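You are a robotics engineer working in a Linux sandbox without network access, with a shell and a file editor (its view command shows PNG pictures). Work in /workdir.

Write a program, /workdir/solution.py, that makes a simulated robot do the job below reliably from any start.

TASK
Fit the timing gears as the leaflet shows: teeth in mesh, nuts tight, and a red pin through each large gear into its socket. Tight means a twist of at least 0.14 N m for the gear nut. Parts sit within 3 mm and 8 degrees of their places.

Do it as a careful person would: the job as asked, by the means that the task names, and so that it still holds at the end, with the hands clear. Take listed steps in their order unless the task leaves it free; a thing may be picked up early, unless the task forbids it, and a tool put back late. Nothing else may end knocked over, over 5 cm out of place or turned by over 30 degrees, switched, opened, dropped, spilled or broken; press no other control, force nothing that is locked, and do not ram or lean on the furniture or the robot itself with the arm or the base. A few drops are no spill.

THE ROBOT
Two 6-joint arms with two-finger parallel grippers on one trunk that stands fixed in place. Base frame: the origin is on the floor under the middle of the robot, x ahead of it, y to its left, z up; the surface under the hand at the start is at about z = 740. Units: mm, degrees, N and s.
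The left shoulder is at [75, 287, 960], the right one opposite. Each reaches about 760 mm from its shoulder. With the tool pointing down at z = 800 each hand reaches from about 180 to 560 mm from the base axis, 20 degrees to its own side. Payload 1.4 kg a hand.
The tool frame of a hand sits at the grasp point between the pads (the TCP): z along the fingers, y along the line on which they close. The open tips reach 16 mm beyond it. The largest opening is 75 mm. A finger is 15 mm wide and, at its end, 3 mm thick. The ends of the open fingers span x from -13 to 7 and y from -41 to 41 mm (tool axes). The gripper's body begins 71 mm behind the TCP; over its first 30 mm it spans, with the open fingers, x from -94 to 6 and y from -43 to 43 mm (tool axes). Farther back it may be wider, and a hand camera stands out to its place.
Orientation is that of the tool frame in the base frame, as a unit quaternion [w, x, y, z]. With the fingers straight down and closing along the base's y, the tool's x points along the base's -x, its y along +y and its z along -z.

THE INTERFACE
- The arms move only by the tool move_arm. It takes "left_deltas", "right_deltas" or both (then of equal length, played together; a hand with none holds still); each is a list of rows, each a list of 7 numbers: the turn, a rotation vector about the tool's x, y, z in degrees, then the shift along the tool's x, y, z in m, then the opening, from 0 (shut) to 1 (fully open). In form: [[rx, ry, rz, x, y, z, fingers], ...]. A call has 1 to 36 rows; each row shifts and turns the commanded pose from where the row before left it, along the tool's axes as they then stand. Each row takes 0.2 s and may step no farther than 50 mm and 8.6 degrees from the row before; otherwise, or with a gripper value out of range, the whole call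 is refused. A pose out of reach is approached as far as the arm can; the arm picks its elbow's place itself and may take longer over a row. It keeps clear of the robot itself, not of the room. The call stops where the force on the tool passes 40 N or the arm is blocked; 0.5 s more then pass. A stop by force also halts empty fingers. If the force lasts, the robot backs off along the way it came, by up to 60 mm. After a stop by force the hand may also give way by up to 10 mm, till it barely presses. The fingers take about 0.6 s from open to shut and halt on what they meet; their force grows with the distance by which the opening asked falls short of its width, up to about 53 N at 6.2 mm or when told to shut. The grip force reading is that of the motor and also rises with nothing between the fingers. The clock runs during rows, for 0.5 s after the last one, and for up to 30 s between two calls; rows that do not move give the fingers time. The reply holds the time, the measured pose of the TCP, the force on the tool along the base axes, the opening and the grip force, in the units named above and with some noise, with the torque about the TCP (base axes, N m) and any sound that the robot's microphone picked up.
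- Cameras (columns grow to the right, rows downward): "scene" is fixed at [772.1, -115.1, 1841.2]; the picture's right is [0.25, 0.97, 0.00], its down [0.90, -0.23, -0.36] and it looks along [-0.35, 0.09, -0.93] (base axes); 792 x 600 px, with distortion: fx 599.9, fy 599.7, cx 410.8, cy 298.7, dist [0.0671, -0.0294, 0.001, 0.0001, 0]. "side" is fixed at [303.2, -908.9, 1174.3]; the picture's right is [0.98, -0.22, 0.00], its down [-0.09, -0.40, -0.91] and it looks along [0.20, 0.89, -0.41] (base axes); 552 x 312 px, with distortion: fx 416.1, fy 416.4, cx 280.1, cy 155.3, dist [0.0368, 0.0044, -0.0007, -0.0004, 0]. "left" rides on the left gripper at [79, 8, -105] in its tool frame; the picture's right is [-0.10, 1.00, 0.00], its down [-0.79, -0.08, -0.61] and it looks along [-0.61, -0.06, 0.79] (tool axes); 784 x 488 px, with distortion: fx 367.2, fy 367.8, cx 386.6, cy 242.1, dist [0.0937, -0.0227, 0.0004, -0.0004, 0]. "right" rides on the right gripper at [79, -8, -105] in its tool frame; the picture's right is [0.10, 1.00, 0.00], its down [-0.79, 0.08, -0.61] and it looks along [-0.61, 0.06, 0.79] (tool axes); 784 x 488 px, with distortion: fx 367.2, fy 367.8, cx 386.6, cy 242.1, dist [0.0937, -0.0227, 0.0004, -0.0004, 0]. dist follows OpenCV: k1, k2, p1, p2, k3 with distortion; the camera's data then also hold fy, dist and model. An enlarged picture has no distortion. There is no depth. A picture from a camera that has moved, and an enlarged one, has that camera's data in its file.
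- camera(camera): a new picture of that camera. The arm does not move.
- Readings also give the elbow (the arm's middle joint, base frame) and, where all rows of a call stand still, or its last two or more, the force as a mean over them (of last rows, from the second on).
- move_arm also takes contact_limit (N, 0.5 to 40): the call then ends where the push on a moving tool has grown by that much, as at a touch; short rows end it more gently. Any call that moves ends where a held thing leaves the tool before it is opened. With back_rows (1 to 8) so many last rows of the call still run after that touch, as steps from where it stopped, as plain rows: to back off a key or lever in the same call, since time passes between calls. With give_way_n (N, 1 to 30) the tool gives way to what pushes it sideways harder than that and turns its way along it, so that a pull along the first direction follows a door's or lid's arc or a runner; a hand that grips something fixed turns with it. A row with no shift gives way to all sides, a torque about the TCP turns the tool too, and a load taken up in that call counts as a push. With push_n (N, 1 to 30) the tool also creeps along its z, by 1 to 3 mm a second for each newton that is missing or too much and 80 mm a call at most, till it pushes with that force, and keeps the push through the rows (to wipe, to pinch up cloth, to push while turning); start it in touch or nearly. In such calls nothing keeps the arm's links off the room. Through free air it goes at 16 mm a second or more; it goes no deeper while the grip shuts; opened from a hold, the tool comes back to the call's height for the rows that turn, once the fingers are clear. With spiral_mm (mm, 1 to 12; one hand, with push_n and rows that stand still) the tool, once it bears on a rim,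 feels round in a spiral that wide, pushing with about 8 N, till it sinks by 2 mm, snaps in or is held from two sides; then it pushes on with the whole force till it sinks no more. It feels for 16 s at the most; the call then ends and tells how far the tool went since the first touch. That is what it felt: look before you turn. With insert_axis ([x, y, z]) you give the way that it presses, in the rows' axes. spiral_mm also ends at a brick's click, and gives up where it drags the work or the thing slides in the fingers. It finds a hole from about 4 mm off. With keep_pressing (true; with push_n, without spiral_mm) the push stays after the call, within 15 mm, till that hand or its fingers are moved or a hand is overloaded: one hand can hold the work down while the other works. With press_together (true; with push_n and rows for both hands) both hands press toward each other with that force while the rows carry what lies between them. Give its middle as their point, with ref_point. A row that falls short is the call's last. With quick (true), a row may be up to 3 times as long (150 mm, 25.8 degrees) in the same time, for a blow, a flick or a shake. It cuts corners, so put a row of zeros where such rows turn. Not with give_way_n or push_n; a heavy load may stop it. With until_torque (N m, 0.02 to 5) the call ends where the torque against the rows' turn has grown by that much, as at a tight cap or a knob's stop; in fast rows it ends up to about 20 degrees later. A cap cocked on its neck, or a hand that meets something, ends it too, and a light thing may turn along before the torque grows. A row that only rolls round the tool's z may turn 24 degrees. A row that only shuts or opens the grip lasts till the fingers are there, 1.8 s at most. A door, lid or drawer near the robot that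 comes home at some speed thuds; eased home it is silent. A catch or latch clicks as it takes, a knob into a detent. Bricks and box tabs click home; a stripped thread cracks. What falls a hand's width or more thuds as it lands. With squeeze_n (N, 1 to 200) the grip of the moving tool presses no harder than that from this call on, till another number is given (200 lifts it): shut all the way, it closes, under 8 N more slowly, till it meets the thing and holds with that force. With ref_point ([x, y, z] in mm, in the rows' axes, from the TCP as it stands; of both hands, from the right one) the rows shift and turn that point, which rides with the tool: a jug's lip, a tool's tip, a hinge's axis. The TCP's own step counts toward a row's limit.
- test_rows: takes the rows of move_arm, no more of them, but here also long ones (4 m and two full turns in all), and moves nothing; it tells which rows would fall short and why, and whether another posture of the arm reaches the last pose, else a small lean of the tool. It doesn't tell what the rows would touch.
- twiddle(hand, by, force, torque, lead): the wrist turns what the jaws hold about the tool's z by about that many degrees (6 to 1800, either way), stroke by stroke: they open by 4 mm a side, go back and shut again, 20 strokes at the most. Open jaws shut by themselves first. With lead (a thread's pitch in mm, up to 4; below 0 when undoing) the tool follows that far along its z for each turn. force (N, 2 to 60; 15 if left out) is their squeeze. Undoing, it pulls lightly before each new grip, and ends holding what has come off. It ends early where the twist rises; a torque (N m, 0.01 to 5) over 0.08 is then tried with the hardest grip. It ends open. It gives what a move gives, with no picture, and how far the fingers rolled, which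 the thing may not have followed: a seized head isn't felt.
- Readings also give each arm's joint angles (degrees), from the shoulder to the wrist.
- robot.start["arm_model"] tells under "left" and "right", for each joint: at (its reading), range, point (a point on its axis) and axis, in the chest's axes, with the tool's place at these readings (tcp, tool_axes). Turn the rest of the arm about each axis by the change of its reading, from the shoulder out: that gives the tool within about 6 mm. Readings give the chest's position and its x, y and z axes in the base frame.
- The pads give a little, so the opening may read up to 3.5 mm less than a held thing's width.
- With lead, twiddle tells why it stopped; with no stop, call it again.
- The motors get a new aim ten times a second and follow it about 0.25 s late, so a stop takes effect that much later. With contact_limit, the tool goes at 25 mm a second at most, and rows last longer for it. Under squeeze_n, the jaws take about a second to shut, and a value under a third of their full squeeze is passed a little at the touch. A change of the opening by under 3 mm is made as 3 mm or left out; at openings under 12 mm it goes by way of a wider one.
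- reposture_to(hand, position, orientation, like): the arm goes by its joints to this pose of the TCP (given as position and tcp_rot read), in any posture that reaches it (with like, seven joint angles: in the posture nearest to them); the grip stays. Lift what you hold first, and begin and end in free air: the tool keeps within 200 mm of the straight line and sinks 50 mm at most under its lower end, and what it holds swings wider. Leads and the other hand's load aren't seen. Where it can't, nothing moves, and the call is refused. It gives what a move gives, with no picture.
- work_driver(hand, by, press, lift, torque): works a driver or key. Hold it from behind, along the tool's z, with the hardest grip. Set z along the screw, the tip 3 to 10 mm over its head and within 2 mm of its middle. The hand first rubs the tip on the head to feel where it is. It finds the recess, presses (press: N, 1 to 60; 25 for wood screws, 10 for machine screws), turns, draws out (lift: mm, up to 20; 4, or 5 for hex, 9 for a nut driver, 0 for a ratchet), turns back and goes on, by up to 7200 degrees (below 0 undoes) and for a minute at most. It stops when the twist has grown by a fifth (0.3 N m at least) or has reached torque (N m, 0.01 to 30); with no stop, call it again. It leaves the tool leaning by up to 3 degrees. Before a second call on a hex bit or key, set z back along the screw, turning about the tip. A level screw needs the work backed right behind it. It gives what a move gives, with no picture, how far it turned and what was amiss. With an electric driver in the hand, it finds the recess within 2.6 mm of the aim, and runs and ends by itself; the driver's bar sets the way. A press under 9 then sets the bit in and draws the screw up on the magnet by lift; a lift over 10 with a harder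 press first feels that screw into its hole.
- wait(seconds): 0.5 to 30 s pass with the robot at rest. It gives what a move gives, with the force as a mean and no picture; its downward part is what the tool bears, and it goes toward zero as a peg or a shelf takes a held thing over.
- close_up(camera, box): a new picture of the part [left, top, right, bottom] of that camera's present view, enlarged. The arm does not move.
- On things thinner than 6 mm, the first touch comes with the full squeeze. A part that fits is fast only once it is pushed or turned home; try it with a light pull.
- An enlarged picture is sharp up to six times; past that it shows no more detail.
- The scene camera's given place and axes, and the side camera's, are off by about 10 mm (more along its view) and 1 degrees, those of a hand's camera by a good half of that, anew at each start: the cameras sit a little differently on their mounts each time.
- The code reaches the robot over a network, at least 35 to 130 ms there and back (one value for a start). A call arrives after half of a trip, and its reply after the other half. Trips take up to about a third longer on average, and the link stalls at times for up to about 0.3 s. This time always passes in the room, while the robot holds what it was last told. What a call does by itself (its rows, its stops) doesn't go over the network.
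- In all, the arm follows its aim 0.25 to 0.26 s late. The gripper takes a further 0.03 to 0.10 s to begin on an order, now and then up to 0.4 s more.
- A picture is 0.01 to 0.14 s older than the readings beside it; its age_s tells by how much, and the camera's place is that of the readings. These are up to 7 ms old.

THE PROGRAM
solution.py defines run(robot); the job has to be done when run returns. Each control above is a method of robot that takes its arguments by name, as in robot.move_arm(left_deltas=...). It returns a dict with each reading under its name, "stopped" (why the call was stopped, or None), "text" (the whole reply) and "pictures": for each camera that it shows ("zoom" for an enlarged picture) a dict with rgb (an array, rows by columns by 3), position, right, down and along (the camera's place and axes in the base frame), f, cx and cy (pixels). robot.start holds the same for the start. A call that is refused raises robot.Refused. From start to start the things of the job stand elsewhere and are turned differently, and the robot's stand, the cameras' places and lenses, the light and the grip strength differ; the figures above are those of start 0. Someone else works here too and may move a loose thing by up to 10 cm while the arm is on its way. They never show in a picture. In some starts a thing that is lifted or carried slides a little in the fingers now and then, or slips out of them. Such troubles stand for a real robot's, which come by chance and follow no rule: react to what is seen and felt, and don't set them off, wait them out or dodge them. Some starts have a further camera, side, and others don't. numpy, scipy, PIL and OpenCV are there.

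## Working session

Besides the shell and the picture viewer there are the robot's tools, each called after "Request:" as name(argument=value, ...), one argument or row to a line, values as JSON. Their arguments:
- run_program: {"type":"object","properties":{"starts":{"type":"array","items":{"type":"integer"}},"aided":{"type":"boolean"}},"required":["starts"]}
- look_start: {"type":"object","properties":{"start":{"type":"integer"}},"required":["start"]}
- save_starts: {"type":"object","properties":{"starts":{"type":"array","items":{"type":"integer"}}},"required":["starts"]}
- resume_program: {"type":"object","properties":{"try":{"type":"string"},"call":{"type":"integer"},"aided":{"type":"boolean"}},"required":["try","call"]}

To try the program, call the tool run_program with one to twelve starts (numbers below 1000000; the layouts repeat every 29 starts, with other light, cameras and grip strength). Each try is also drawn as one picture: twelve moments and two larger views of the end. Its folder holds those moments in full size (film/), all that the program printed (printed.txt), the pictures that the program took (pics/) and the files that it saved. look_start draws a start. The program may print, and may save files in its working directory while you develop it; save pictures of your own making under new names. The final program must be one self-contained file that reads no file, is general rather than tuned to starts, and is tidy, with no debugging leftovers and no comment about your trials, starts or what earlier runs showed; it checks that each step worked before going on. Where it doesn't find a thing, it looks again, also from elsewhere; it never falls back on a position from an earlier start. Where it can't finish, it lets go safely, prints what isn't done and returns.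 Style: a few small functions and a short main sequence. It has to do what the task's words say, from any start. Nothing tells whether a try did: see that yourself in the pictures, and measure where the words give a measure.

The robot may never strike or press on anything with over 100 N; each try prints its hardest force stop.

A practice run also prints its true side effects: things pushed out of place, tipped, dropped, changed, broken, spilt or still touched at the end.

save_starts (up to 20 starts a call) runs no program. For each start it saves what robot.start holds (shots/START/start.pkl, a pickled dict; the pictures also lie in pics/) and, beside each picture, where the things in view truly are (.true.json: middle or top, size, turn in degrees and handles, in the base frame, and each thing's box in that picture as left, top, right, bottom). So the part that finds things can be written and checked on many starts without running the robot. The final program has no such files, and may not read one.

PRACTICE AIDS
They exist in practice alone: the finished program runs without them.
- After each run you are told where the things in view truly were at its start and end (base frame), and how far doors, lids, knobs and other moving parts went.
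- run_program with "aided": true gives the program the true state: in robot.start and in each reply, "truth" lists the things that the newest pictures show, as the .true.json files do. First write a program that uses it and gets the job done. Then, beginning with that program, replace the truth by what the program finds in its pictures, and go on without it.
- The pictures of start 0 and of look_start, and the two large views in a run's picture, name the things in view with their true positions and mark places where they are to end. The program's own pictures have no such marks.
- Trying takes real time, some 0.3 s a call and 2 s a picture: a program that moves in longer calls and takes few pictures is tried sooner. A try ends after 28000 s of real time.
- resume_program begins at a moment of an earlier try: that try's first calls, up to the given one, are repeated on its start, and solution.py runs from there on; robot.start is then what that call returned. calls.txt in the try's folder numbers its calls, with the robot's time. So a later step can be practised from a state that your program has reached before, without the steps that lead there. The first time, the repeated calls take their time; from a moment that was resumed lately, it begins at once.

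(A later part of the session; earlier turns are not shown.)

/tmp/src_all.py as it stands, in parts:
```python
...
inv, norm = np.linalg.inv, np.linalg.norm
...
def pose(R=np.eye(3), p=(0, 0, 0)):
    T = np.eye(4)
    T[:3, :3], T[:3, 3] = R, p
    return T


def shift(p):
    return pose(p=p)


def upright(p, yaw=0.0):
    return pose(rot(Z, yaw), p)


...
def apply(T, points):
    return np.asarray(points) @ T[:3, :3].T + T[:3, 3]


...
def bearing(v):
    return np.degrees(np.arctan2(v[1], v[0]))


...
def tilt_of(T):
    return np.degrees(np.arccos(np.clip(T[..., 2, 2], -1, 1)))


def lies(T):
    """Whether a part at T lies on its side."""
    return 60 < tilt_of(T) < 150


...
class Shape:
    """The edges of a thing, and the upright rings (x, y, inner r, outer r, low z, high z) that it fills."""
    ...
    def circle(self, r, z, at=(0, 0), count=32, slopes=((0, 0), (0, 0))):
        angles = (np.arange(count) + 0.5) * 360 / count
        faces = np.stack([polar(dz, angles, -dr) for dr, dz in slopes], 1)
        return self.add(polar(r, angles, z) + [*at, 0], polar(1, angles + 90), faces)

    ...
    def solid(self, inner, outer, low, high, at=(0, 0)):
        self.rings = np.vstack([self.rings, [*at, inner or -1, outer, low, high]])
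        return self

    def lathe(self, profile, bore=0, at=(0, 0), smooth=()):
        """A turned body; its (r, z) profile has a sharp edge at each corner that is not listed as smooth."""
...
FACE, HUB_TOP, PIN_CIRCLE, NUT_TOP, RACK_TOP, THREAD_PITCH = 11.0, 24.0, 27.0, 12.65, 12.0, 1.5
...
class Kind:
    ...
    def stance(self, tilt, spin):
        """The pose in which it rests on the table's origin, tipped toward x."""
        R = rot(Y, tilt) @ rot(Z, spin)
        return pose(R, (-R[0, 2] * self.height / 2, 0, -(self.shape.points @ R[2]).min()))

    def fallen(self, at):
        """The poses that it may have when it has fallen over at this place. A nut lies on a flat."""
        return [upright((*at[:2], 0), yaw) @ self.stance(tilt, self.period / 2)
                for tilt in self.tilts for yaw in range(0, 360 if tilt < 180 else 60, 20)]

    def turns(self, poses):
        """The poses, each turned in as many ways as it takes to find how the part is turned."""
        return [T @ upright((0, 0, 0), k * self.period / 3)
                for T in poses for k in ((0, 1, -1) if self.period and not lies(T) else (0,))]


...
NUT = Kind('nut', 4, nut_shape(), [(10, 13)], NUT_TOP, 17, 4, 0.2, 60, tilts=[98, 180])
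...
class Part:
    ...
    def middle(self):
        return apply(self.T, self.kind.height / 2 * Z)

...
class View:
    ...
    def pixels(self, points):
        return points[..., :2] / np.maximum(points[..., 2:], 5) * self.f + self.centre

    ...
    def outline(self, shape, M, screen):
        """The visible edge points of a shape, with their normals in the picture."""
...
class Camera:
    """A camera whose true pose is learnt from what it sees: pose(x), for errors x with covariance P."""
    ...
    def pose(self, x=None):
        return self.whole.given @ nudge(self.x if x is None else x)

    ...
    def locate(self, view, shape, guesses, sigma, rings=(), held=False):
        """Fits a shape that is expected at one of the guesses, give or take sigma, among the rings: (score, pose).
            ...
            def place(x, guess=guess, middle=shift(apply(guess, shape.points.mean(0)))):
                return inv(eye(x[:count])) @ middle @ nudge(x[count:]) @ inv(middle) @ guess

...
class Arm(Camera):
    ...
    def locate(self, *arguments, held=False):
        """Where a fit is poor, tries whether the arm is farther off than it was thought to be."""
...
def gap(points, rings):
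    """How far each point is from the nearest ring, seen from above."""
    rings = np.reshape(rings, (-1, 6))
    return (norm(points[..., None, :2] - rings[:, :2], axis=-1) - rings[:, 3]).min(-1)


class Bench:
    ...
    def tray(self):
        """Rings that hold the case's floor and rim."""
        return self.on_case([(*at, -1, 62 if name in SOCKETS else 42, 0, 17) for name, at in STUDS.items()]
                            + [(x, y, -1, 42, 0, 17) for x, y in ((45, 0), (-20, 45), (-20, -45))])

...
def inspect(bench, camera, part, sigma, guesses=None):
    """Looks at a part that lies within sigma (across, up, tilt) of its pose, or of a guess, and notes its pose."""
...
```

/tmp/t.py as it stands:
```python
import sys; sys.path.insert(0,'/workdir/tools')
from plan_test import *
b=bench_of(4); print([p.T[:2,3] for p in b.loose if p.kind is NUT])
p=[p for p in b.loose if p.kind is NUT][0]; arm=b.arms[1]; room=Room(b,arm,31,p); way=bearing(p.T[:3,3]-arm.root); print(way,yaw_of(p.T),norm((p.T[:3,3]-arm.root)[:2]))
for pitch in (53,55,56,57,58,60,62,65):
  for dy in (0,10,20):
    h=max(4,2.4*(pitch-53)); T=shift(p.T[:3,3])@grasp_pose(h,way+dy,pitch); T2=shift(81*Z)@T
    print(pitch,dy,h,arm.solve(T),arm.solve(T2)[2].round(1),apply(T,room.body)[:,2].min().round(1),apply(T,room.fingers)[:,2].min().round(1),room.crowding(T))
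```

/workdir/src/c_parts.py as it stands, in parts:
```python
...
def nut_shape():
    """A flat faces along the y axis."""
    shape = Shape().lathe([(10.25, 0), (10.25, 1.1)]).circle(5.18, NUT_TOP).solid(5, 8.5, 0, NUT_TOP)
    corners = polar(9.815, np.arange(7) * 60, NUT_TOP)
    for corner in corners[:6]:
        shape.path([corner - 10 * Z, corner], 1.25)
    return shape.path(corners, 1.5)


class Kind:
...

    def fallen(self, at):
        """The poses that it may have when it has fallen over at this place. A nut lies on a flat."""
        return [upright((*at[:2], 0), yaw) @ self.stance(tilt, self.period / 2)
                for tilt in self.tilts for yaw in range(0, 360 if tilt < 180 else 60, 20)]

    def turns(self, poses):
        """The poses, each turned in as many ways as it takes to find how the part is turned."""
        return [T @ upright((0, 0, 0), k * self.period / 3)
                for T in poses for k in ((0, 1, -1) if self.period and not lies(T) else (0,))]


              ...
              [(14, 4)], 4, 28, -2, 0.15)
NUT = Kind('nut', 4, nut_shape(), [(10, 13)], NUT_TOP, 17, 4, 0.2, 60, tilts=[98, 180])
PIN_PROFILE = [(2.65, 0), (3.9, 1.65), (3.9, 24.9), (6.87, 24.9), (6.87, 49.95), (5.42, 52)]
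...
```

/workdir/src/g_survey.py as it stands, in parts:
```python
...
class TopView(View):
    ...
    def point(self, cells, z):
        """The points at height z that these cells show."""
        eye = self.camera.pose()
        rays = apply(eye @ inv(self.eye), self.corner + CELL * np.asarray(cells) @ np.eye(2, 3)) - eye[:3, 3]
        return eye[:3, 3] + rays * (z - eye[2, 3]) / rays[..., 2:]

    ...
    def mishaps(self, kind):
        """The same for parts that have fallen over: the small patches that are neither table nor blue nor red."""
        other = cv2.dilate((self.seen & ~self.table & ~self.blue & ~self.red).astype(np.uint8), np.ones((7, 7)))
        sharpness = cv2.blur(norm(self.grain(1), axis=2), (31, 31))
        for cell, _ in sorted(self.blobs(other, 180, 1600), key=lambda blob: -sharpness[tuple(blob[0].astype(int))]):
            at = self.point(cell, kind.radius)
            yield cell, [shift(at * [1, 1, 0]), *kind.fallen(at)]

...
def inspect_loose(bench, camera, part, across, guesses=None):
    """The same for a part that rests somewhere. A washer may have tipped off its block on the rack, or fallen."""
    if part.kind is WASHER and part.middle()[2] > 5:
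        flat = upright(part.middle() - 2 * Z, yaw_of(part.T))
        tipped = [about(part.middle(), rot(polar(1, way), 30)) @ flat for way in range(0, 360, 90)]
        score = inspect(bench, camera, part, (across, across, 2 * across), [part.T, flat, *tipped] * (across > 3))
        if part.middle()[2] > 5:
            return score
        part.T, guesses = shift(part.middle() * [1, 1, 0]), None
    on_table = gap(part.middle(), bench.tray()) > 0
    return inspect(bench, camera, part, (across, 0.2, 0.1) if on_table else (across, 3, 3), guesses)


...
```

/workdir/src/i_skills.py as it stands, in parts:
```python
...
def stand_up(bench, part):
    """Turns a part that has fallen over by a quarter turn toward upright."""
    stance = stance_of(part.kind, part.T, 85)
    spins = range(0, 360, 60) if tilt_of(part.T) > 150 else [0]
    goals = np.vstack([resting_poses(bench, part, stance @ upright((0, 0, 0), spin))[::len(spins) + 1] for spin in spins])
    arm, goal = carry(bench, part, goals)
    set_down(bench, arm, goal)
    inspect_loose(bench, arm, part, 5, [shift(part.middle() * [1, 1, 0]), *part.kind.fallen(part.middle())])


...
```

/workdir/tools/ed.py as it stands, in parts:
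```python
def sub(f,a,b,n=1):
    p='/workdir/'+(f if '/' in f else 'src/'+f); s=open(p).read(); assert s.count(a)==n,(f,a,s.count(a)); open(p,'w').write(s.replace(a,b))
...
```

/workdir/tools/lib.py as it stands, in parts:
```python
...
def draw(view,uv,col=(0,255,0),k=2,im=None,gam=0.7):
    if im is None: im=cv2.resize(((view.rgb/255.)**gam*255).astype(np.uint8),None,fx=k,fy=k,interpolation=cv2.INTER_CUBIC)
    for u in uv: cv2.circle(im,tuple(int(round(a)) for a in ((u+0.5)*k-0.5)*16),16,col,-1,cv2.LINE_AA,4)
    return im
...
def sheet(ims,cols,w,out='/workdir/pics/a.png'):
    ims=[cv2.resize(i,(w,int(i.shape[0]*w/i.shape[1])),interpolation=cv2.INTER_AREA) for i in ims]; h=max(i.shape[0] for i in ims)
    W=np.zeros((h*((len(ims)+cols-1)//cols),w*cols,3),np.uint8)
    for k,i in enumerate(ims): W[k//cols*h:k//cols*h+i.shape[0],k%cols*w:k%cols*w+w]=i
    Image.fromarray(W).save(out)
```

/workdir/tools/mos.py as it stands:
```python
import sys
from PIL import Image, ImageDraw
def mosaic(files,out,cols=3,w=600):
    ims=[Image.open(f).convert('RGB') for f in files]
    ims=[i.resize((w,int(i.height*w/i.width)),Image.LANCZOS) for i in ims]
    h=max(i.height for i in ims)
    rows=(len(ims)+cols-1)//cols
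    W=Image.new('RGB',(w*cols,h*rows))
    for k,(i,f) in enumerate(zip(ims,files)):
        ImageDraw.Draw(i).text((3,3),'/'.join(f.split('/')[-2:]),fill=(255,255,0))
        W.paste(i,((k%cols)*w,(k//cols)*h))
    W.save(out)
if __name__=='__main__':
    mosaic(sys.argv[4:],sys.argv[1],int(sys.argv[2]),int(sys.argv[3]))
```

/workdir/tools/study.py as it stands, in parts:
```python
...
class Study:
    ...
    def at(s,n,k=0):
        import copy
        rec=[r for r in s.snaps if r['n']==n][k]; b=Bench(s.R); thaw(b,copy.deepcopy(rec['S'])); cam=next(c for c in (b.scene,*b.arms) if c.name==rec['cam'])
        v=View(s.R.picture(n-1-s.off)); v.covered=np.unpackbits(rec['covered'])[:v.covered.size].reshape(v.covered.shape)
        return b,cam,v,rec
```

```bash
cd /workdir && cat src/j_steps*; cat dev/tip.py; cat dev/wrap.py; cat dev/res.py; cat tools/t.py; cat tools/study.py; ls runs
```

```text
# ---------------------------------------------------------------- the steps

def search(bench):
    """Finds the case and the parts; what the scene camera doesn't show, the hands' cameras look for."""
    survey(bench)
    if bench.case is None:
        raise Trouble('the timing case is not to be found')
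    for arm, spot in itertools.product(bench.arms, itertools.product((330, 500, 670), (0, 200, 400, 600))):
        if not any(map(bench.missing, KINDS)):
            break
        point = np.array([spot[0], spot[1] * arm.side, 0])
        T = vantage(bench, arm, point, 0, 0, 200)
        if T is not None:
            travel(bench, arm, T, 75)
            find_parts(bench, TopView(arm, [point], 150))


def get_ready(bench):
    free_hands(bench)
    search(bench)
    for arm in bench.arms:
        calibrate(bench, arm)


def fit_on_stud(bench, kind, stud, yaws, name):
    """Pushes a gear or the bush down its stud, turned by one of the yaws."""
    goals = bench.seats(STUDS[stud], BOSS, yaws)
    stuck = [part for part in bench.loose if part.kind is kind is IDLER and norm((part.T - goals[0])[:3, 3]) < 20]
    if stuck:  # lifting it off again would pull the bush along
        goal = min(goals, key=lambda T: abs(wrap(yaw_of(T) - yaw_of(stuck[0].T))))
        arm = take_hold(bench, stuck[0], goal)
    else:
        arm, goal = bring(bench, kind, goals)
        enter(bench, arm, goal, STUD_TIP, 1.5)
        enter(bench, arm, goal, SHOULDER, 1.0)
    drive_home(bench, arm, goal)
    leave(bench, arm, name, goal[:3, 3])


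def fit_bush(bench):
    fit_on_stud(bench, BUSH, 'idler', range(0, 360, 10), 'bush')


def timing_error(bench, stud):
    """By how much a large gear is turned past where its hole lies over its socket."""
    return wrap(yaw_of(inv(bench.case) @ bench.fitted[stud].T) - bearing(np.subtract(SOCKETS[stud], STUDS[stud])))


def meshing_yaws(bench, stud, mate):
    """The turns of a gear at which its teeth fit between those of a fitted one."""
    way, gear = bearing(np.subtract(STUDS[stud], STUDS[mate])), bench.fitted[mate]
    phase = (way - yaw_of(inv(bench.case) @ gear.T)) / gear.kind.period
    return way + 180 + np.arange(0, 359, GEARS[stud].period) + (phase - 0.5) * GEARS[stud].period


def fit_gear(bench, stud):
    """Fits a gear in mesh; the large ones have their holes over their sockets at the same time."""
    mate = {'cam': None, 'idler': 'cam'}.get(stud, 'idler')
    if stud not in bench.fitted:
        yaws = meshing_yaws(bench, stud, mate) if mate else None
        if stud in SOCKETS:
            aim = bearing(np.subtract(SOCKETS[stud], STUDS[stud]))
            yaws = [min(yaws, key=lambda yaw: abs(wrap(yaw - aim - timing_error(bench, 'cam')))) if mate else aim]
        fit_on_stud(bench, GEARS[stud], stud, yaws, stud)
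    see_gears(bench)
    if stud == 'pump' and abs(timing_error(bench, 'pump') - timing_error(bench, 'cam')) > LARGE.period / 2:
        bench.loose.append(bench.fitted.pop('pump'))
        raise Trouble('the pump gear is out by a tooth')


def see_gears(bench):
    """Notes how the fitted gears are turned."""
    arm = max(bench.arms, key=lambda arm: abs(arm.q - PARK).max())
    T = vantage(bench, arm, bench.case[:3, 3] + 25 * Z, 20 * wrap(bench.setbacks, 3), 5, 120)
    if T is not None:
        travel(bench, arm, T, 75)
    see_case(bench, arm, radius=150)
    for stud in ('cam', 'idler', 'pump'):
        if stud in bench.fitted:
            inspect(bench, arm, bench.fitted[stud], (0.3, 0.5, 0.3))


def fit_washer(bench, stud):
    """The fingertips reach below the washer, so it is let go just over the hub."""
    arm, goal = bring(bench, WASHER, bench.seats(STUDS[stud], SHOULDER + 5))
    enter(bench, arm, goal, STUD_TIP, 1.0)
    press(arm, [goal @ inv(arm.hold)])
    leave(bench, arm, f'{stud} washer', goal[:3, 3] - 5 * Z, 3.5)


def start_nut(bench, stud):
    arm, goal = bring(bench, NUT, bench.seats(STUDS[stud], THREAD_START))
    enter(bench, arm, goal, STUD_TIP, 0.8)
    press(arm, [goal @ upright(-Z) @ inv(arm.hold)], 3)
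    leave(bench, arm, f'{stud} nut', goal[:3, 3], 2.5)


def arc(arm, nut, pitch, yaw, stride):
    """A path round the nut's axis to this yaw of the tool."""
    middle = bearing(nut.T[:3, 3] - arm.root)
    start = middle + wrap(yaw_of(arm.tool()) - middle)
    yaws = np.linspace(start, yaw, int(abs(yaw - start) / stride) + 2)[1:]
    return [arm.readings_for(shift(nut.T[:3, 3]) @ grasp_pose(NUT.pinch, yaw, pitch)) for yaw in yaws]


def stroke(arm, nut, pitch, first, last, slow):
    """Grips the nut by its flats and turns it clockwise till it resists: (how far it turned, whether it did)."""
    if slow:
        first = (first + last) / 2 + NUT.period / 2
    start = first + 5 - (first + 5 - yaw_of(nut.T)) % NUT.period
    end, stride, torque = (max(start - 30, last - 5), 2.5, 0.3) if slow else (last - 5, 7.5, 0.25)
    arm.follow(arc(arm, nut, pitch, start, 7.5))
    arm.grip(0)
    gripped, arm.load = abs(arm.width - NUT.width + 0.5) < 2.5, -2
    resisted = gripped and not arm.follow(arc(arm, nut, pitch, end, stride), free=False, until_torque=torque)
    turned = (start - yaw_of(arm.tool()) + 30) % 360 - 30
    nut.T = shift(-turned / 360 * THREAD_PITCH * Z) @ nut.T @ upright((0, 0, 0), -turned)
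    arm.load = 0
    arm.follow([arm.q], free=False)
    arm.grip(31)
    return turned, resisted


def tighten_nut(bench, stud):
    """Runs the nut down stroke by stroke; it is tight once it is seen on its seat and withstands a slow, hard pull."""
    nut, seated = bench.fitted[f'{stud} nut'], False
    arm, pitch, first, last = plan_strokes(bench, nut)
    hover(bench, arm, shift(nut.T[:3, 3]) @ grasp_pose(NUT.pinch, first, pitch), 31)
    see_fitted(bench, arm, nut)
    arm.go(shift(nut.T[:3, 3]) @ grasp_pose(NUT.pinch, first, pitch), 8)
    for count in range(4 + 3000 // round(first - last)):
        turned, resisted = stroke(arm, nut, pitch, first, last, slow=seated)
        if count % 3 == 0 or resisted or turned < 40:
            nut.T = upright(bench.seats(STUDS[stud], see_fitted(bench, arm, nut)[2, 3])[0, :3, 3], yaw_of(nut.T))
        if seated and resisted:
            return rise(arm)
        seated = resisted and nut.T[2, 3] < NUT_SEAT + 1
    raise Trouble("the nut doesn't come tight")


def time_gears(bench, stud):
    """Turns the gears by a large one's hub till its hole lies over its socket."""
    gear = bench.fitted[stud]
    for _ in range(4):
        see_gears(bench)
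        if abs(timing_error(bench, stud)) < 2:
            return
        goal = gear.T @ upright((0, 0, 0), -timing_error(bench, stud))
        arm = take_hold(bench, gear, goal)
        press(arm, [arm.held() @ inv(gear.T) @ goal @ inv(arm.hold)], LARGE.weight)
        let_go(arm)
    raise Trouble(f"the {stud} gear's hole doesn't come over its socket")


def fit_pin(bench, stud):
    """The pin is aimed at the gear's hole, and from there at the socket."""
    if 'cam pin' not in bench.fitted:
        time_gears(bench, stud)
    arm, goal = bring(bench, PIN, bench.seats(SOCKETS[stud], FLOOR))
    inspect(bench, arm, bench.fitted[stud], (0.3, 0.5, 0.3))
    hole = apply(bench.fitted[stud].T, PIN_CIRCLE * X)
    enter(bench, arm, shift((hole - goal[:3, 3]) * [1, 1, 0]) @ goal, BOSS + FACE, 0.8)
    if not any(sink(bench, arm, goal, SOCKET_TOP, radius) for radius in (2.5, 4, 6)):
        raise Trouble("the pin doesn't go into its socket")
    drive_home(bench, arm, goal)
    leave(bench, arm, f'{stud} pin', goal[:3, 3])


def attempt(bench, step, *arguments):
    """Does a step; where it goes wrong, clears the hands, looks at the bench again and tries anew."""
    for bench.setbacks in range(5):
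        with suppress(Trouble):
            return step(bench, *arguments)
        free_hands(bench)
        for arm in bench.arms:
            arm.P += np.diag(0.15 * ARM_SIGMA) ** 2
        search(bench)
    return step(bench, *arguments)


STEPS = [(get_ready,), (fit_bush,), *((fit_gear, stud) for stud in STUDS), *((fit_washer, stud) for stud in STUDS),
         *((step, stud) for stud in STUDS for step in (start_nut, tighten_nut)), *((fit_pin, stud) for stud in SOCKETS)]


def run(robot):
    bench, steps = Bench(robot), list(STEPS)
    try:
        while steps:
            attempt(bench, *steps[0])
            del steps[0]
    except (Trouble, robot.Refused) as trouble:
        undone = [' '.join([step.__name__.replace('_', ' '), *arguments]) for step, *arguments in steps]
        print(f'Stopped because {trouble}. Not done: {", ".join(undone)}.')
    with suppress(Trouble, robot.Refused):
        free_hands(bench)


def tip(bench, kind, tilts):
    rng = np.random.default_rng(int(abs(bench.case[0, 3] * 100)))
    part = min((p for p in bench.loose if p.kind is kind), key=lambda p: p.T[0, 3])
    for tilt in tilts:
        spin = bearing(-part.T[2, :2]) if lies(part.T) else kind.period / 2 - 30 * (kind is NUT)
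        spins = [spin] if lies(part.T) else range(0, 360, 60)
        goals = np.vstack([resting_poses(bench, part, kind.stance(tilt, s)) for s in spins])
        for n in 3, 10, 40, 200:
            some = goals[rng.choice(len(goals), n * len(spins))]
            if best_move(bench, part, some, 0)[0] < 40: break
        cost, grasp, goal, arm = best_move(bench, part, some, 0); say('TIP', brief(cost), brief(goal))
        hover(bench, arm, part.T @ grasp, kind.width + 14); inspect_loose(bench, arm, part, 4); grasp_part(bench, arm, part, grasp); rise(arm)
        set_down(bench, arm, goal)
        bench.loose.remove(part); free_hands(bench); old = list(bench.loose); survey(bench)
        new = [p for p in bench.loose if p not in old]; print('tipped', brief(goal), 'found', *map(brief, new))
        if not new: return
        part = new[0]
def raise_all(bench):
    for part in list(bench.loose):
        for _ in range(3):
            if part.kind is not PIN and tilt_of(part.T) > 60: stand_up(bench, part); print('raised', brief(part))
_tip = tip
def tip(bench, *a):
    try: _tip(bench, *a)
    except Trouble as e: print('tip failed', e); free_hands(bench); survey(bench)
traced('stand_up', None, True)
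STEPS = [STEPS[0], (tip, BUSH, [88]), (tip, NUT, [88, 178]), (raise_all,)]


# ======================= DEV =======================
import pickle, time, os, traceback
np.set_printoptions(suppress=True, precision=2, linewidth=220)
LOG = []; DEV = dict(depth=0, n=0, t=0, bench=None, step=0, fits={})
class Rec:
    def __init__(s, robot): s.r = robot; s.start = robot.start; s.Refused = robot.Refused
    def __getattr__(s, name):
        if name.startswith('__') or name == 'r': raise AttributeError(name)
        f = getattr(s.r, name)
        def g(**k):
            t = time.time(); r = f(**k); DEV['n'] += 1; s.last = r; DEV['t'] = r.get('t', DEV['t'])
            LOG.append((name, '', k, {**r, 'pictures': {n: {a: b for a, b in p.items() if a != 'rgb'} for n, p in r.get('pictures', {}).items()}}, time.time() - t))
            if name != 'close_up':
                tail = [l for l in r['text'].split('\n') if ':' not in l[:32] or 'sound' in l or 'stopped' in l]
                tail = [l for l in tail if l.strip() and 'joints allow' not in l]
                if tail: say('!!', ' / '.join(tail)[:260])
            return r
        return g
def say(*a):
    with open('log.txt', 'a') as f: print('[%d t%.0f]' % (DEV['n'], DEV['t']), ' ' * DEV['depth'], *a, file=f)
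def brief(a):
    if isinstance(a, Part): return a.kind.name + '@' + brief(a.T)
    if isinstance(a, (Camera, Kind)): return a.name
    if isinstance(a, np.ndarray) and a.shape == (4, 4): return '(%.1f %.1f %.1f y%.1f t%.1f)' % (*a[:3, 3], wrap(yaw_of(a)), tilt_of(a))
    if isinstance(a, (float, np.floating)): return '%.2f' % a
    if isinstance(a, tuple): return '(' + ' '.join(map(brief, a)) + ')'
    if isinstance(a, (str, int, bool, np.bool_)): return str(a)
    return ''
def rel(T): return brief(inv(DEV['bench'].case) @ T)
def traced(name, after=None, before=False):
    f = globals()[name]
    def g(*a, **k):
        if before: say('>', name, *map(brief, a)); DEV['depth'] += 1
        try: r = f(*a, **k)
        except Trouble as e:
            if not hasattr(e, 'told'): e.told = 1; say('TROUBLE in', name, e)
            raise
        finally: DEV['depth'] -= before
        if after: say(name, after(r, *a))
        return r
    g.__name__ = name; globals()[name] = g
def axis(arm, goal):
    H = arm.held(); return 'off %s z %.1f tilt %s yaw %.1f' % ((H - goal)[:2, 3], H[2, 3], np.degrees(H[:2, 2]), wrap(yaw_of(H) - yaw_of(goal)))
traced('inspect', lambda r, b, c, p, s, *g: '%s %s %.2f%s' % (c.name, brief(p), r, ' case:' + rel(p.T) if gap(p.middle(), b.tray()) < 0 else ''))
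traced('plan_move', lambda r, b, p, g: '%s pick %s goal %s tool %s direct %s' % (r[0].name, brief(p.T @ r[1]), brief(r[2]), brief(r[2] @ r[1]), r[3]))
traced('plan_strokes', lambda r, *a: brief(tuple(r)))
traced('height_seen', lambda r, b, arm, goal: axis(arm, goal))
traced('press', lambda r, arm, poses, force=0: '%.1f n%d at %s F %s' % (force, len(poses), rel(arm.held()), arm.robot.last[arm.name + '_wrist_force']))
traced('grasp_part', lambda r, b, arm, p, g: 'width %.1f off %s' % (arm.width, twist(inv(p.T @ g) @ arm.tool())))
traced('stroke', lambda r, arm, nut, *a: '%s %s z %.1f tip %s' % (brief(r), a[3:], nut.T[2, 3], apply(arm.tool(), 16 * Z) - nut.T[:3, 3]))
traced('survey', lambda r, b: 'missing %s clutter %d places %d shades %s' % ([(k.name, b.missing(k)) for k in KINDS if b.missing(k)], len(b.clutter), (b.places[:, 2] > 40).sum(), [round(p.shade, 2) for p in b.parts() if p.kind is LARGE]), True)
traced('see_gears', lambda r, b: 'timing %s' % [round(float(timing_error(b, s)), 1) for s in SOCKETS if s in b.fitted])
traced('calibrate', lambda r, b, a: '%s base %s zero %s mount %s' % (a.name, a.x[BASE], a.x[ZERO], a.x[MOUNT]), True)
traced('plan_drawing', lambda r, *a: brief(r) + str(r and r[2]))
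for _n in 'draw_near enter drive_home leave set_down free_hands sits bring search time_gears'.split(): traced(_n, None, True)
for _n in 'swing check_grip see_held'.split(): traced(_n)
_locate = Camera.locate
def _locate_told(cam, view, shape, guesses, sigma, rings=(), held=False):
    before = cam.tool() if isinstance(cam, Arm) else cam.pose(); DEV['best'] = None
    s, T = _locate(cam, view, shape, guesses, sigma, rings, held)
    after = cam.tool() if isinstance(cam, Arm) else cam.pose()
    if shape is CASE: say('case %s %.2f innov %s' % (cam.name, s, (after - before)[:3, 3]))
    elif held: say('held %.2f moved %s' % (s, np.r_[apply(T, shape.points.mean(0)) - apply(guesses[0], shape.points.mean(0)), twist(T @ inv(guesses[0]))[3:]]))
    elif s < GOOD_FIT: say('poor fit %.2f' % s, brief(guesses[0]))
    _, out, screen = DEV['best']; n = DEV['n']; DEV['fits'][n] = DEV['fits'].get(n, 0) + 1
    if os.path.basename(os.path.dirname(os.getcwd())) == 'runs' or os.environ.get('OV'):
        os.makedirs('ov', exist_ok=True)
        im = ((view.rgb / 255.) ** 0.7 * 255).astype(np.uint8); im[view.covered > 0, 2] //= 2
        P, nr = view.outline(shape, out[1], screen)
        if len(P):
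            uv = view.pixels(apply(out[1], P)); g, c = view.nearest_edges(uv, nr, 2)
            for u, ok in zip(uv, (abs(g) < 0.9) & (c > 0.5)): cv2.circle(im, tuple(int(a) for a in np.round(u * 16)), 18, (0, 255, 0) if ok else (255, 0, 255), -1, cv2.LINE_AA, 4)
        cv2.putText(im, '%d %.2f' % (n, out[0]), (5, 25), 0, 0.8, (255, 255, 0), 2); cv2.imwrite('ov/%04d_%d.jpg' % (n, DEV['fits'][n]), im[..., ::-1], [1, 80])
    return s, T
Camera.locate = _locate_told
_fit = View.fit
def _fit_kept(view, shape, M, spread, screen):
    out = _fit(view, shape, M, spread, screen)
    if DEV.get('best') is None or out[0] > DEV['best'][0]: DEV['best'] = out[0], out, screen
    return out
View.fit = _fit_kept
def freeze(b):
    parts = b.parts(); ix = lambda p: None if p is None else parts.index(p)
    return dict(n=DEV['n'], step=DEV['step'], start=DEV['start'], parts=[(p.kind.name, {k: v for k, v in p.__dict__.items() if k != 'kind'}) for p in parts], loose=[ix(p) for p in b.loose], fitted={k: ix(p) for k, p in b.fitted.items()},
                cams=[{k: ix(v) if k == 'part' else v for k, v in c.__dict__.items() if k not in ('robot', 'whole')} for c in (b.scene, *b.arms)], rest={k: v for k, v in b.__dict__.items() if k not in ('scene', 'arms', 'loose', 'fitted')})
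def thaw(b, S):
    parts = [Part(next(k for k in KINDS if k.name == n), None) for n, d in S['parts']]
    for p, (n, d) in zip(parts, S['parts']): p.__dict__.update(d)
    b.loose = [parts[k] for k in S['loose']]; b.fitted = {k: parts[v] for k, v in S['fitted'].items()}; b.__dict__.update(S['rest'])
    for c, d in zip((b.scene, *b.arms), S['cams']): c.__dict__.update({k: parts[v] if k == 'part' and v is not None else v for k, v in d.items()})
_attempt = attempt
def attempt(bench, step, *a):
    S = freeze(bench); S['start'] = None
    pickle.dump(S, open('state_%02d.pkl' % DEV['step'], 'wb')); say('=====', DEV['step'], step.__name__, *map(brief, a), 'real %.0f cpu %.0f' % (time.time() - DEV['t0'], time.process_time())); DEV['step'] += 1
    if step.__name__ in SKIP: return SKIP[step.__name__](bench, *a)
    def counted(*x):
        try: return step(*x)
        except Trouble as e: print('T%d[%d] %s' % (DEV['step'] - 1, DEV['n'], e)); say('FAILED', e); raise
    return _attempt(bench, counted, *a)
SKIP = {}; RESUME = None; LAST = 99
_run, _Bench = run, Bench
def run(robot):
    global STEPS, Bench
    robot = Rec(robot); DEV['t0'] = time.time(); S = None
    if RESUME:
        folder, k = RESUME; S = pickle.load(open('/workdir/runs/%s/state_%02d.pkl' % (folder, k), 'rb')); robot.start = pickle.load(open('/workdir/runs/%s/start.pkl' % folder, 'rb')); DEV['n'], DEV['step'] = S['n'], k
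    DEV['start'] = None; pickle.dump(robot.start, open('start.pkl', 'wb'))
    STEPS = STEPS[DEV['step']:LAST]
    def Bench(r):
        DEV['bench'] = b = _Bench(r)
        if S: thaw(b, S)
        return b
    try: _run(robot); say('END'); print('end', DEV['step'], 'calls', DEV['n'], 'real %.0f' % (time.time() - DEV['t0']))
    except Exception: say(traceback.format_exc()); print(traceback.format_exc()[-500:])
    finally: pickle.dump((robot.start, LOG), open('log.pkl', 'wb'))
LAST=4
from study import *
S=Study('033_start0'); ims=[]
for n in 255,284,313,271,239:
    b,cam,v,rec=S.at(n); 
    g=[T for T in rec['guesses'] if abs(tilt_of(T)-95)<10] or rec['guesses']
    if n!=239: g=[upright(apply(T,6.3*Z)*[1,1,0],bearing(T[:3,2]))@NUT.stance(t,s) for T in g if abs(wrap(bearing(T[:3,2])-46))<12 for t in (90,98) for s in (0,15,30,45)]
    s,T=Camera.locate(cam,v,NUT.shape,g,[3,3,1.5,5,5,6]); print(n,len(g),round(s,2),'mid z %.1f tilt %.1f spin %.1f'%(apply(T,6.3*Z)[2],tilt_of(T),bearing(-T[2,:2])%60))
    M=inv(cam.pose())@T; P,nr=v.outline(NUT.shape,M,lambda p:np.zeros(len(p),bool)); uv=v.pixels(apply(M,P)); im=draw(v,uv,k=3); c=(uv.mean(0)*3).astype(int); r=int(np.ptp(uv,axis=0).max()*3*0.7)
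    ims.append(im[max(c[1]-r,0):c[1]+r,max(c[0]-r,0):c[0]+r])
sheet(ims[:4],4,380)
from lib import *
from replay import Replay
exec(open('/workdir/dev/wrap.py').read().split('def freeze')[1].join(['def freeze','']).split('_attempt = attempt')[0])
class Study:
    def __init__(s,run,off=0):
        s.R=Replay(run); s.off=off; s.snaps=pickle.load(open(f'/tmp/rp_{run}/snap.pkl','rb'))
    def at(s,n,k=0):
        import copy
        rec=[r for r in s.snaps if r['n']==n][k]; b=Bench(s.R); thaw(b,copy.deepcopy(rec['S'])); cam=next(c for c in (b.scene,*b.arms) if c.name==rec['cam'])
        v=View(s.R.picture(n-1-s.off)); v.covered=np.unpackbits(rec['covered'])[:v.covered.size].reshape(v.covered.shape)
        return b,cam,v,rec
003_start0
004_start0
005_start0
006_start0
007_start0
008_start0
009_start0
010_start0
011_start0
012_start0
013_start0
014_start0
015_start0
016_start0
016_start1
016_start2
016_start3
016_start4
016_start5
017_start0
018_start0
019_start0
020_start0
020_start2
020_start5
021_start0
022_start0
023_start1
023_start18
023_start2
023_start20
023_start23
023_start26
023_start3
023_start4
023_start5
023_start6
023_start7
023_start8
024_start5
024_start7
025_start7
026_start10
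026_start17
026_start2
026_start20
026_start23
026_start24
026_start26
026_start28
026_start4
026_start5
026_start6
026_start7
027_start28
028_start6
029_start1
029_start10
029_start17
029_start2
029_start20
029_start22
029_start23
029_start24
029_start28
029_start4
029_start6
029_start7
030_start10
030_start2
030_start23
030_start24
030_start4
030_start7
031_start26
032_start26
033_start0
033_start12
033_start3
033_start9
```

```bash
cd /workdir/tools && cat > t.py <<'E'
from study import *
S=Study('033_start0'); ims=[]
print([ (r['n'],r['cam'],len(r['guesses'])) for r in S.snaps if 230<r['n']<340])
for n in 255,284,313,271,239:
    b,cam,v,rec=S.at(n); 
    g0=rec['guesses']; mid=apply(g0[-1],6.3*Z)*[1,1,0]
    g=[upright(mid,y)@NUT.stance(90,s) for y in range(0,360,20) for s in (0,30)]
    s,T=Camera.locate(cam,v,NUT.shape,g,[4,4,1.5,5,5,8]); print(n,len(g),round(s,2),'mid z %.1f tilt %.1f spin %.1f head %.1f'%(apply(T,6.3*Z)[2],tilt_of(T),bearing(-T[2,:2])%60, bearing(T[:3,2])))
    M=inv(cam.pose())@T; P,nr=v.outline(NUT.shape,M,lambda p:np.zeros(len(p),bool)); uv=v.pixels(apply(M,P)); im=draw(v,uv,k=3); c=(uv.mean(0)*3).astype(int); r=int(np.ptp(uv,axis=0).max()*3*0.7)
    ims.append(im[max(c[1]-r,0):c[1]+r,max(c[0]-r,0):c[0]+r])
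sheet(ims[:5],3,460)
E
time python3 t.py; cat lib.py | head -40
```

```text
[(231, 'left', 19), (234, 'left', 3), (234, 'left', 3), (236, 'left', 3), (236, 'left', 3), (239, 'left', 3), (239, 'left', 3), (244, 'left', 1), (248, 'left', 1), (255, 'left', 30), (255, 'left', 30), (257, 'scene', 3), (258, 'scene', 3), (259, 'scene', 3), (260, 'scene', 3), (261, 'scene', 1), (262, 'scene', 1), (263, 'scene', 1), (264, 'scene', 1), (265, 'scene', 1), (266, 'scene', 1), (267, 'scene', 3), (268, 'scene', 3), (269, 'scene', 3), (270, 'scene', 1), (271, 'scene', 1), (284, 'right', 1), (284, 'right', 1), (287, 'scene', 3), (288, 'scene', 3), (289, 'scene', 3), (290, 'scene', 3), (291, 'scene', 1), (292, 'scene', 1), (293, 'scene', 1), (294, 'scene', 1), (295, 'scene', 1), (296, 'scene', 1), (297, 'scene', 3), (298, 'scene', 3), (299, 'scene', 3), (300, 'scene', 1), (301, 'scene', 1), (313, 'right', 1), (313, 'right', 1), (317, 'scene', 3), (318, 'scene', 3), (319, 'scene', 3), (320, 'scene', 3), (321, 'scene', 1), (322, 'scene', 1), (323, 'scene', 1), (324, 'scene', 1), (325, 'scene', 1), (326, 'scene', 1), (327, 'scene', 3), (328, 'scene', 3), (329, 'scene', 3), (330, 'scene', 1), (331, 'scene', 1)]
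255 36 0.6 mid z 10.0 tilt 91.5 spin 22.2 head -135.3
284 36 0.66 mid z 12.4 tilt 94.2 spin 22.6 head -136.0
313 36 0.66 mid z 12.2 tilt 94.1 spin 22.8 head -136.0
271 36 0.62 mid z 10.2 tilt 95.0 spin 35.9 head 48.5
239 36 0.3 mid z 9.0 tilt 89.2 spin 3.3 head 33.8
import sys,glob,pickle,json,os,time
from PIL import Image
sys.path[:0]=['/workdir/tools']
from mos import mosaic
from lay import truth
def source(upto='z'):
    return ''.join(open(f).read() for f in sorted(glob.glob('/workdir/src/*.py')) if os.path.basename(f)[0]<=upto)
open('/tmp/src_all.py','w').write(source(os.environ.get('UPTO','z')))
exec(compile(open('/tmp/src_all.py').read(),'/tmp/src_all.py','exec'))
np.set_printoptions(suppress=True,linewidth=200,precision=2)
def load(run): return pickle.load(open(f'/workdir/runs/{run}/log.pkl','rb'))
def undist(p):
    K=np.array([[p['f'],0,p['cx']],[0,p['fy'],p['cy']],[0,0,1]]); K2=K.copy(); K2[1,1]=p['f']
    return {**p,'rgb':cv2.undistort(p['rgb'],K,np.array(p['dist']),None,K2)}
def draw(view,uv,col=(0,255,0),k=2,im=None,gam=0.7):
    if im is None: im=cv2.resize(((view.rgb/255.)**gam*255).astype(np.uint8),None,fx=k,fy=k,interpolation=cv2.INTER_CUBIC)
    for u in uv: cv2.circle(im,tuple(int(round(a)) for a in ((u+0.5)*k-0.5)*16),16,col,-1,cv2.LINE_AA,4)
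    return im
def overlay(view,shape,M,**k):
    P,n=view.outline(shape,M); return draw(view,view.pixels(apply(M,P)),**k)
def sheet(ims,cols,w,out='/workdir/pics/a.png'):
    ims=[cv2.resize(i,(w,int(i.shape[0]*w/i.shape[1])),interpolation=cv2.INTER_AREA) for i in ims]; h=max(i.shape[0] for i in ims)
    W=np.zeros((h*((len(ims)+cols-1)//cols),w*cols,3),np.uint8)
    for k,i in enumerate(ims): W[k//cols*h:k//cols*h+i.shape[0],k%cols*w:k%cols*w+w]=i
    Image.fromarray(W).save(out)
real	0m6.228s
user	0m9.703s
sys	0m0.112s
```

View /workdir/pics/a.png

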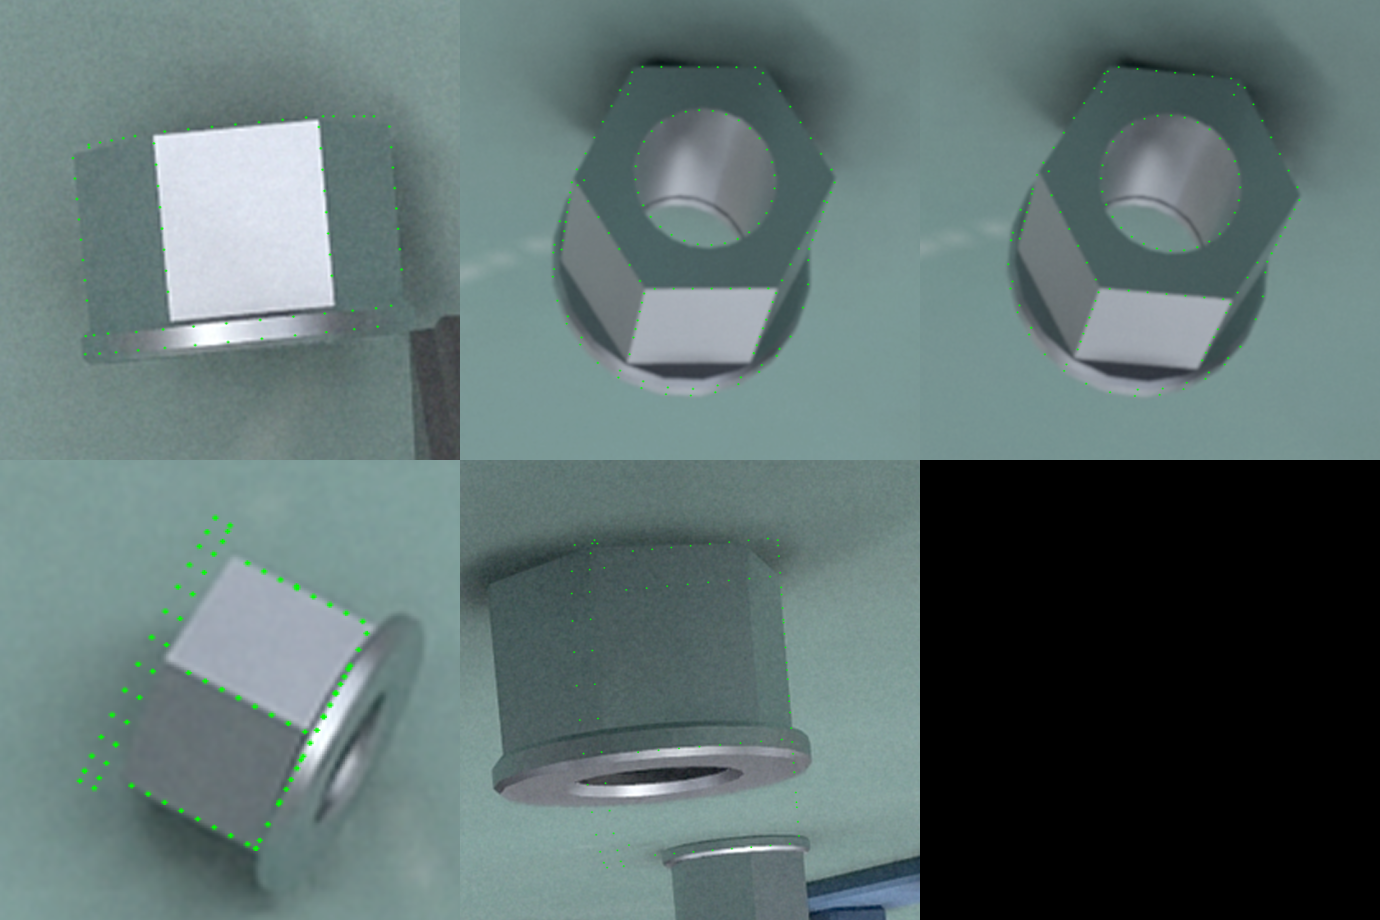

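```bash
cd /workdir/tools && cat ed.py && python3 - <<'E'
from ed import *
sub('c_parts',"""shape = Shape().lathe([(10.25, 0), (10.25, 1.1)]).circle(5.18, NUT_TOP).solid(5, 8.5, 0, NUT_TOP)""","""shape = Shape().lathe([(10.25, 0), (10.25, 1.1)]).circle(5.4, 0).circle(5.18, NUT_TOP).solid(5, 8.5, 0, NUT_TOP)""")
sub('c_parts',"""        \"\"\"The poses that it may have when it has fallen over at this place. A nut lies on a flat.\"\"\"
        return [upright((*at[:2], 0), yaw) @ self.stance(tilt, self.period / 2)
                for tilt in self.tilts for yaw in range(0, 360 if tilt < 180 else 60, 20)]""","""        \"\"\"The poses that it may have when it has fallen over at this place.\"\"\"
        return [upright((*at[:2], 0), yaw) @ self.stance(tilt, self.period / 2)
                for tilt in self.tilts for yaw in range(0, 360 if tilt < 180 else 1, 20)]""")
sub('c_parts',"""                for T in poses for k in ((0, 1, -1) if self.period and not lies(T) else (0,))]""","""                for T in poses for k in ((0, 1, -1) if self.period else (0,))]""")
sub('c_parts',"tilts=[98, 180]","tilts=[95, 180]")
sub('g_survey',"""    on_table = gap(part.middle(), bench.tray()) > 0
    return inspect(bench, camera, part, (across, 0.2, 0.1) if on_table else (across, 3, 3), guesses)""","""    if gap(part.middle(), bench.tray()) < 0:
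        return inspect(bench, camera, part, (across, 3, 3), guesses)
    if part.kind is NUT and across > 3 and tilt_of(part.T) > 60:  # from afar its two ends look alike
        guesses = [shift(part.middle() * [1, 1, 0]), *NUT.fallen(part.middle())]
    rolls = part.kind is NUT and any(map(lies, guesses or [part.T]))
    return inspect(bench, camera, part, (across, 0.4, 4) if rolls else (across, 0.2, 0.1), guesses)""")
E
cat > t.py <<'E'
from study import *
S=Study('033_start0'); ims=[]
for n in 255,284,313,271,239,231:
    b,cam,v,rec=S.at(n); 
    g0=rec['guesses']; mid=apply(g0[-1],6.3*Z)*[1,1,0]
    g=NUT.turns([shift(mid),*NUT.fallen(mid)]); t=time.time()
    s,T=Camera.locate(cam,v,NUT.shape,g,[4,4,0.4,4,4,6]); print(n,len(g),round(s,2),'mid z %.1f tilt %.1f spin %.1f head %.1f'%(apply(T,6.3*Z)[2],tilt_of(T),bearing(-T[2,:2])%60, bearing(T[:3,2])), time.time()-t)
    M=inv(cam.pose())@T; P,nr=v.outline(NUT.shape,M,lambda p:np.zeros(len(p),bool)); uv=v.pixels(apply(M,P)); im=draw(v,uv,k=3); c=(uv.mean(0)*3).astype(int); r=int(np.ptp(uv,axis=0).max()*3*0.7)
    ims.append(im[max(c[1]-r,0):c[1]+r,max(c[0]-r,0):c[0]+r])
sheet(ims,3,400)
E
time python3 t.py
```

```text
def sub(f,a,b,n=1):
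    p='/workdir/'+(f if '/' in f else 'src/'+f); s=open(p).read(); assert s.count(a)==n,(f,a,s.count(a)); open(p,'w').write(s.replace(a,b))
def block(f,first,last,new):
    """replaces from the text first up to (not including) the text last"""
    p='/workdir/'+(f if '/' in f else 'src/'+f); s=open(p).read(); i=s.index(first); j=s.index(last,i+1) if last else len(s); open(p,'w').write(s[:i]+new+s[j:])
255 30 0.5 mid z 9.4 tilt 93.5 spin 29.6 head -135.9 0.6774849891662598
284 30 0.65 mid z 9.4 tilt 93.9 spin 22.5 head -136.0 0.9741158485412598
313 30 0.65 mid z 9.4 tilt 93.7 spin 22.7 head -136.0 1.0462896823883057
271 30 0.73 mid z 9.4 tilt 95.0 spin 23.8 head -135.7 0.35106801986694336
239 30 0.45 mid z 6.4 tilt 179.9 spin 23.7 head 112.2 0.9090437889099121
231 30 1.0 mid z 6.5 tilt 170.5 spin 18.1 head 65.8 0.6722126007080078Traceback (most recent call last):
  File "<stdin>", line 2, in <module>
  File "/workdir/tools/ed.py", line 2, in sub
    p='/workdir/'+(f if '/' in f else 'src/'+f); s=open(p).read(); assert s.count(a)==n,(f,a,s.count(a)); open(p,'w').write(s.replace(a,b))
                                                   ~~~~^^^
FileNotFoundError: [Errno 2] No such file or directory: '/workdir/src/c_parts'

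real	0m5.912s
user	0m9.837s
sys	0m0.146s
```

View /workdir/pics/a.png

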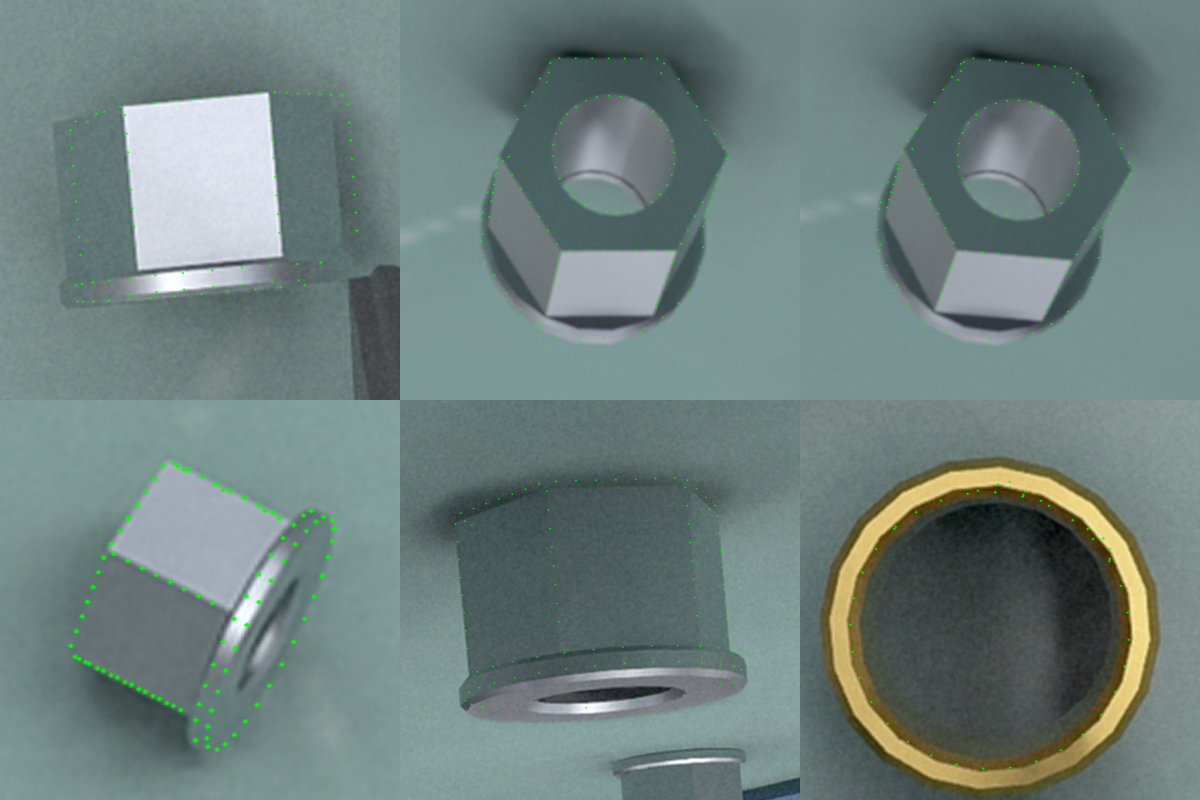

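```bash
cd /workdir/tools && python3 - <<'E'
from ed import *
sub('c_parts.py',"""shape = Shape().lathe([(10.25, 0), (10.25, 1.1)]).circle(5.18, NUT_TOP).solid(5, 8.5, 0, NUT_TOP)""","""shape = Shape().lathe([(10.25, 0), (10.25, 1.1)]).circle(5.5, 0).circle(5.18, NUT_TOP).solid(5, 8.5, 0, NUT_TOP)""")
sub('c_parts.py',"""        \"\"\"The poses that it may have when it has fallen over at this place. A nut lies on a flat.\"\"\"
        return [upright((*at[:2], 0), yaw) @ self.stance(tilt, self.period / 2)
                for tilt in self.tilts for yaw in range(0, 360 if tilt < 180 else 60, 20)]""","""        \"\"\"The poses that it may have at this place: upright, or fallen over in any way.\"\"\"
        return [upright((*at[:2], 0), yaw) @ self.stance(tilt, self.period / 2)
                for tilt in (0, *self.tilts) for yaw in (range(0, 360, 20) if tilt % 180 else [0])]""")
sub('c_parts.py',"def fallen(self, at):","def any_way(self, at):")
sub('c_parts.py',"""                for T in poses for k in ((0, 1, -1) if self.period and not lies(T) else (0,))]""","""                for T in poses for k in ((0, 1, -1) if self.period else (0,))]""")
sub('c_parts.py',"tilts=[98, 180]","tilts=[95, 180]")
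sub('g_survey.py',"""            at = self.point(cell, kind.radius)
            yield cell, [shift(at * [1, 1, 0]), *kind.fallen(at)]""","""            yield cell, kind.any_way(self.point(cell, kind.radius))""")
sub('i_skills.py',"[shift(part.middle() * [1, 1, 0]), *part.kind.fallen(part.middle())]","part.kind.any_way(part.middle())")
sub('g_survey.py',"""    on_table = gap(part.middle(), bench.tray()) > 0
    return inspect(bench, camera, part, (across, 0.2, 0.1) if on_table else (across, 3, 3), guesses)""","""    if gap(part.middle(), bench.tray()) < 0:
        return inspect(bench, camera, part, (across, 3, 3), guesses)
    if part.kind is NUT and across > 3 and tilt_of(part.T) > 60:  # from afar its two ends look alike
        guesses = NUT.any_way(part.middle())
    rolls = part.kind is NUT and any(map(lies, guesses or [part.T]))
    return inspect(bench, camera, part, (across, 0.4, 4) if rolls else (across, 0.2, 0.1), guesses)""")
E
sed -i 's/NUT.turns(\[shift(mid),\*NUT.fallen(mid)\])/NUT.turns(NUT.any_way(mid))/' t.py; time python3 t.py
```

```text
255 60 0.52 mid z 9.7 tilt 92.5 spin 48.3 head -136.0 1.6642065048217773
284 60 0.66 mid z 9.8 tilt 93.9 spin 22.6 head -136.0 1.680647611618042
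313 60 0.68 mid z 9.8 tilt 93.7 spin 22.3 head -135.9 1.9423720836639404
271 60 0.68 mid z 9.8 tilt 94.3 spin 23.8 head -136.3 0.7819192409515381
239 60 0.46 mid z 6.4 tilt 179.7 spin 43.5 head 92.2 1.8873100280761719
231 60 0.57 mid z 6.4 tilt 179.8 spin 41.8 head -128.1 1.303786039352417
real	0m10.390s
user	0m18.828s
sys	0m0.124s
```

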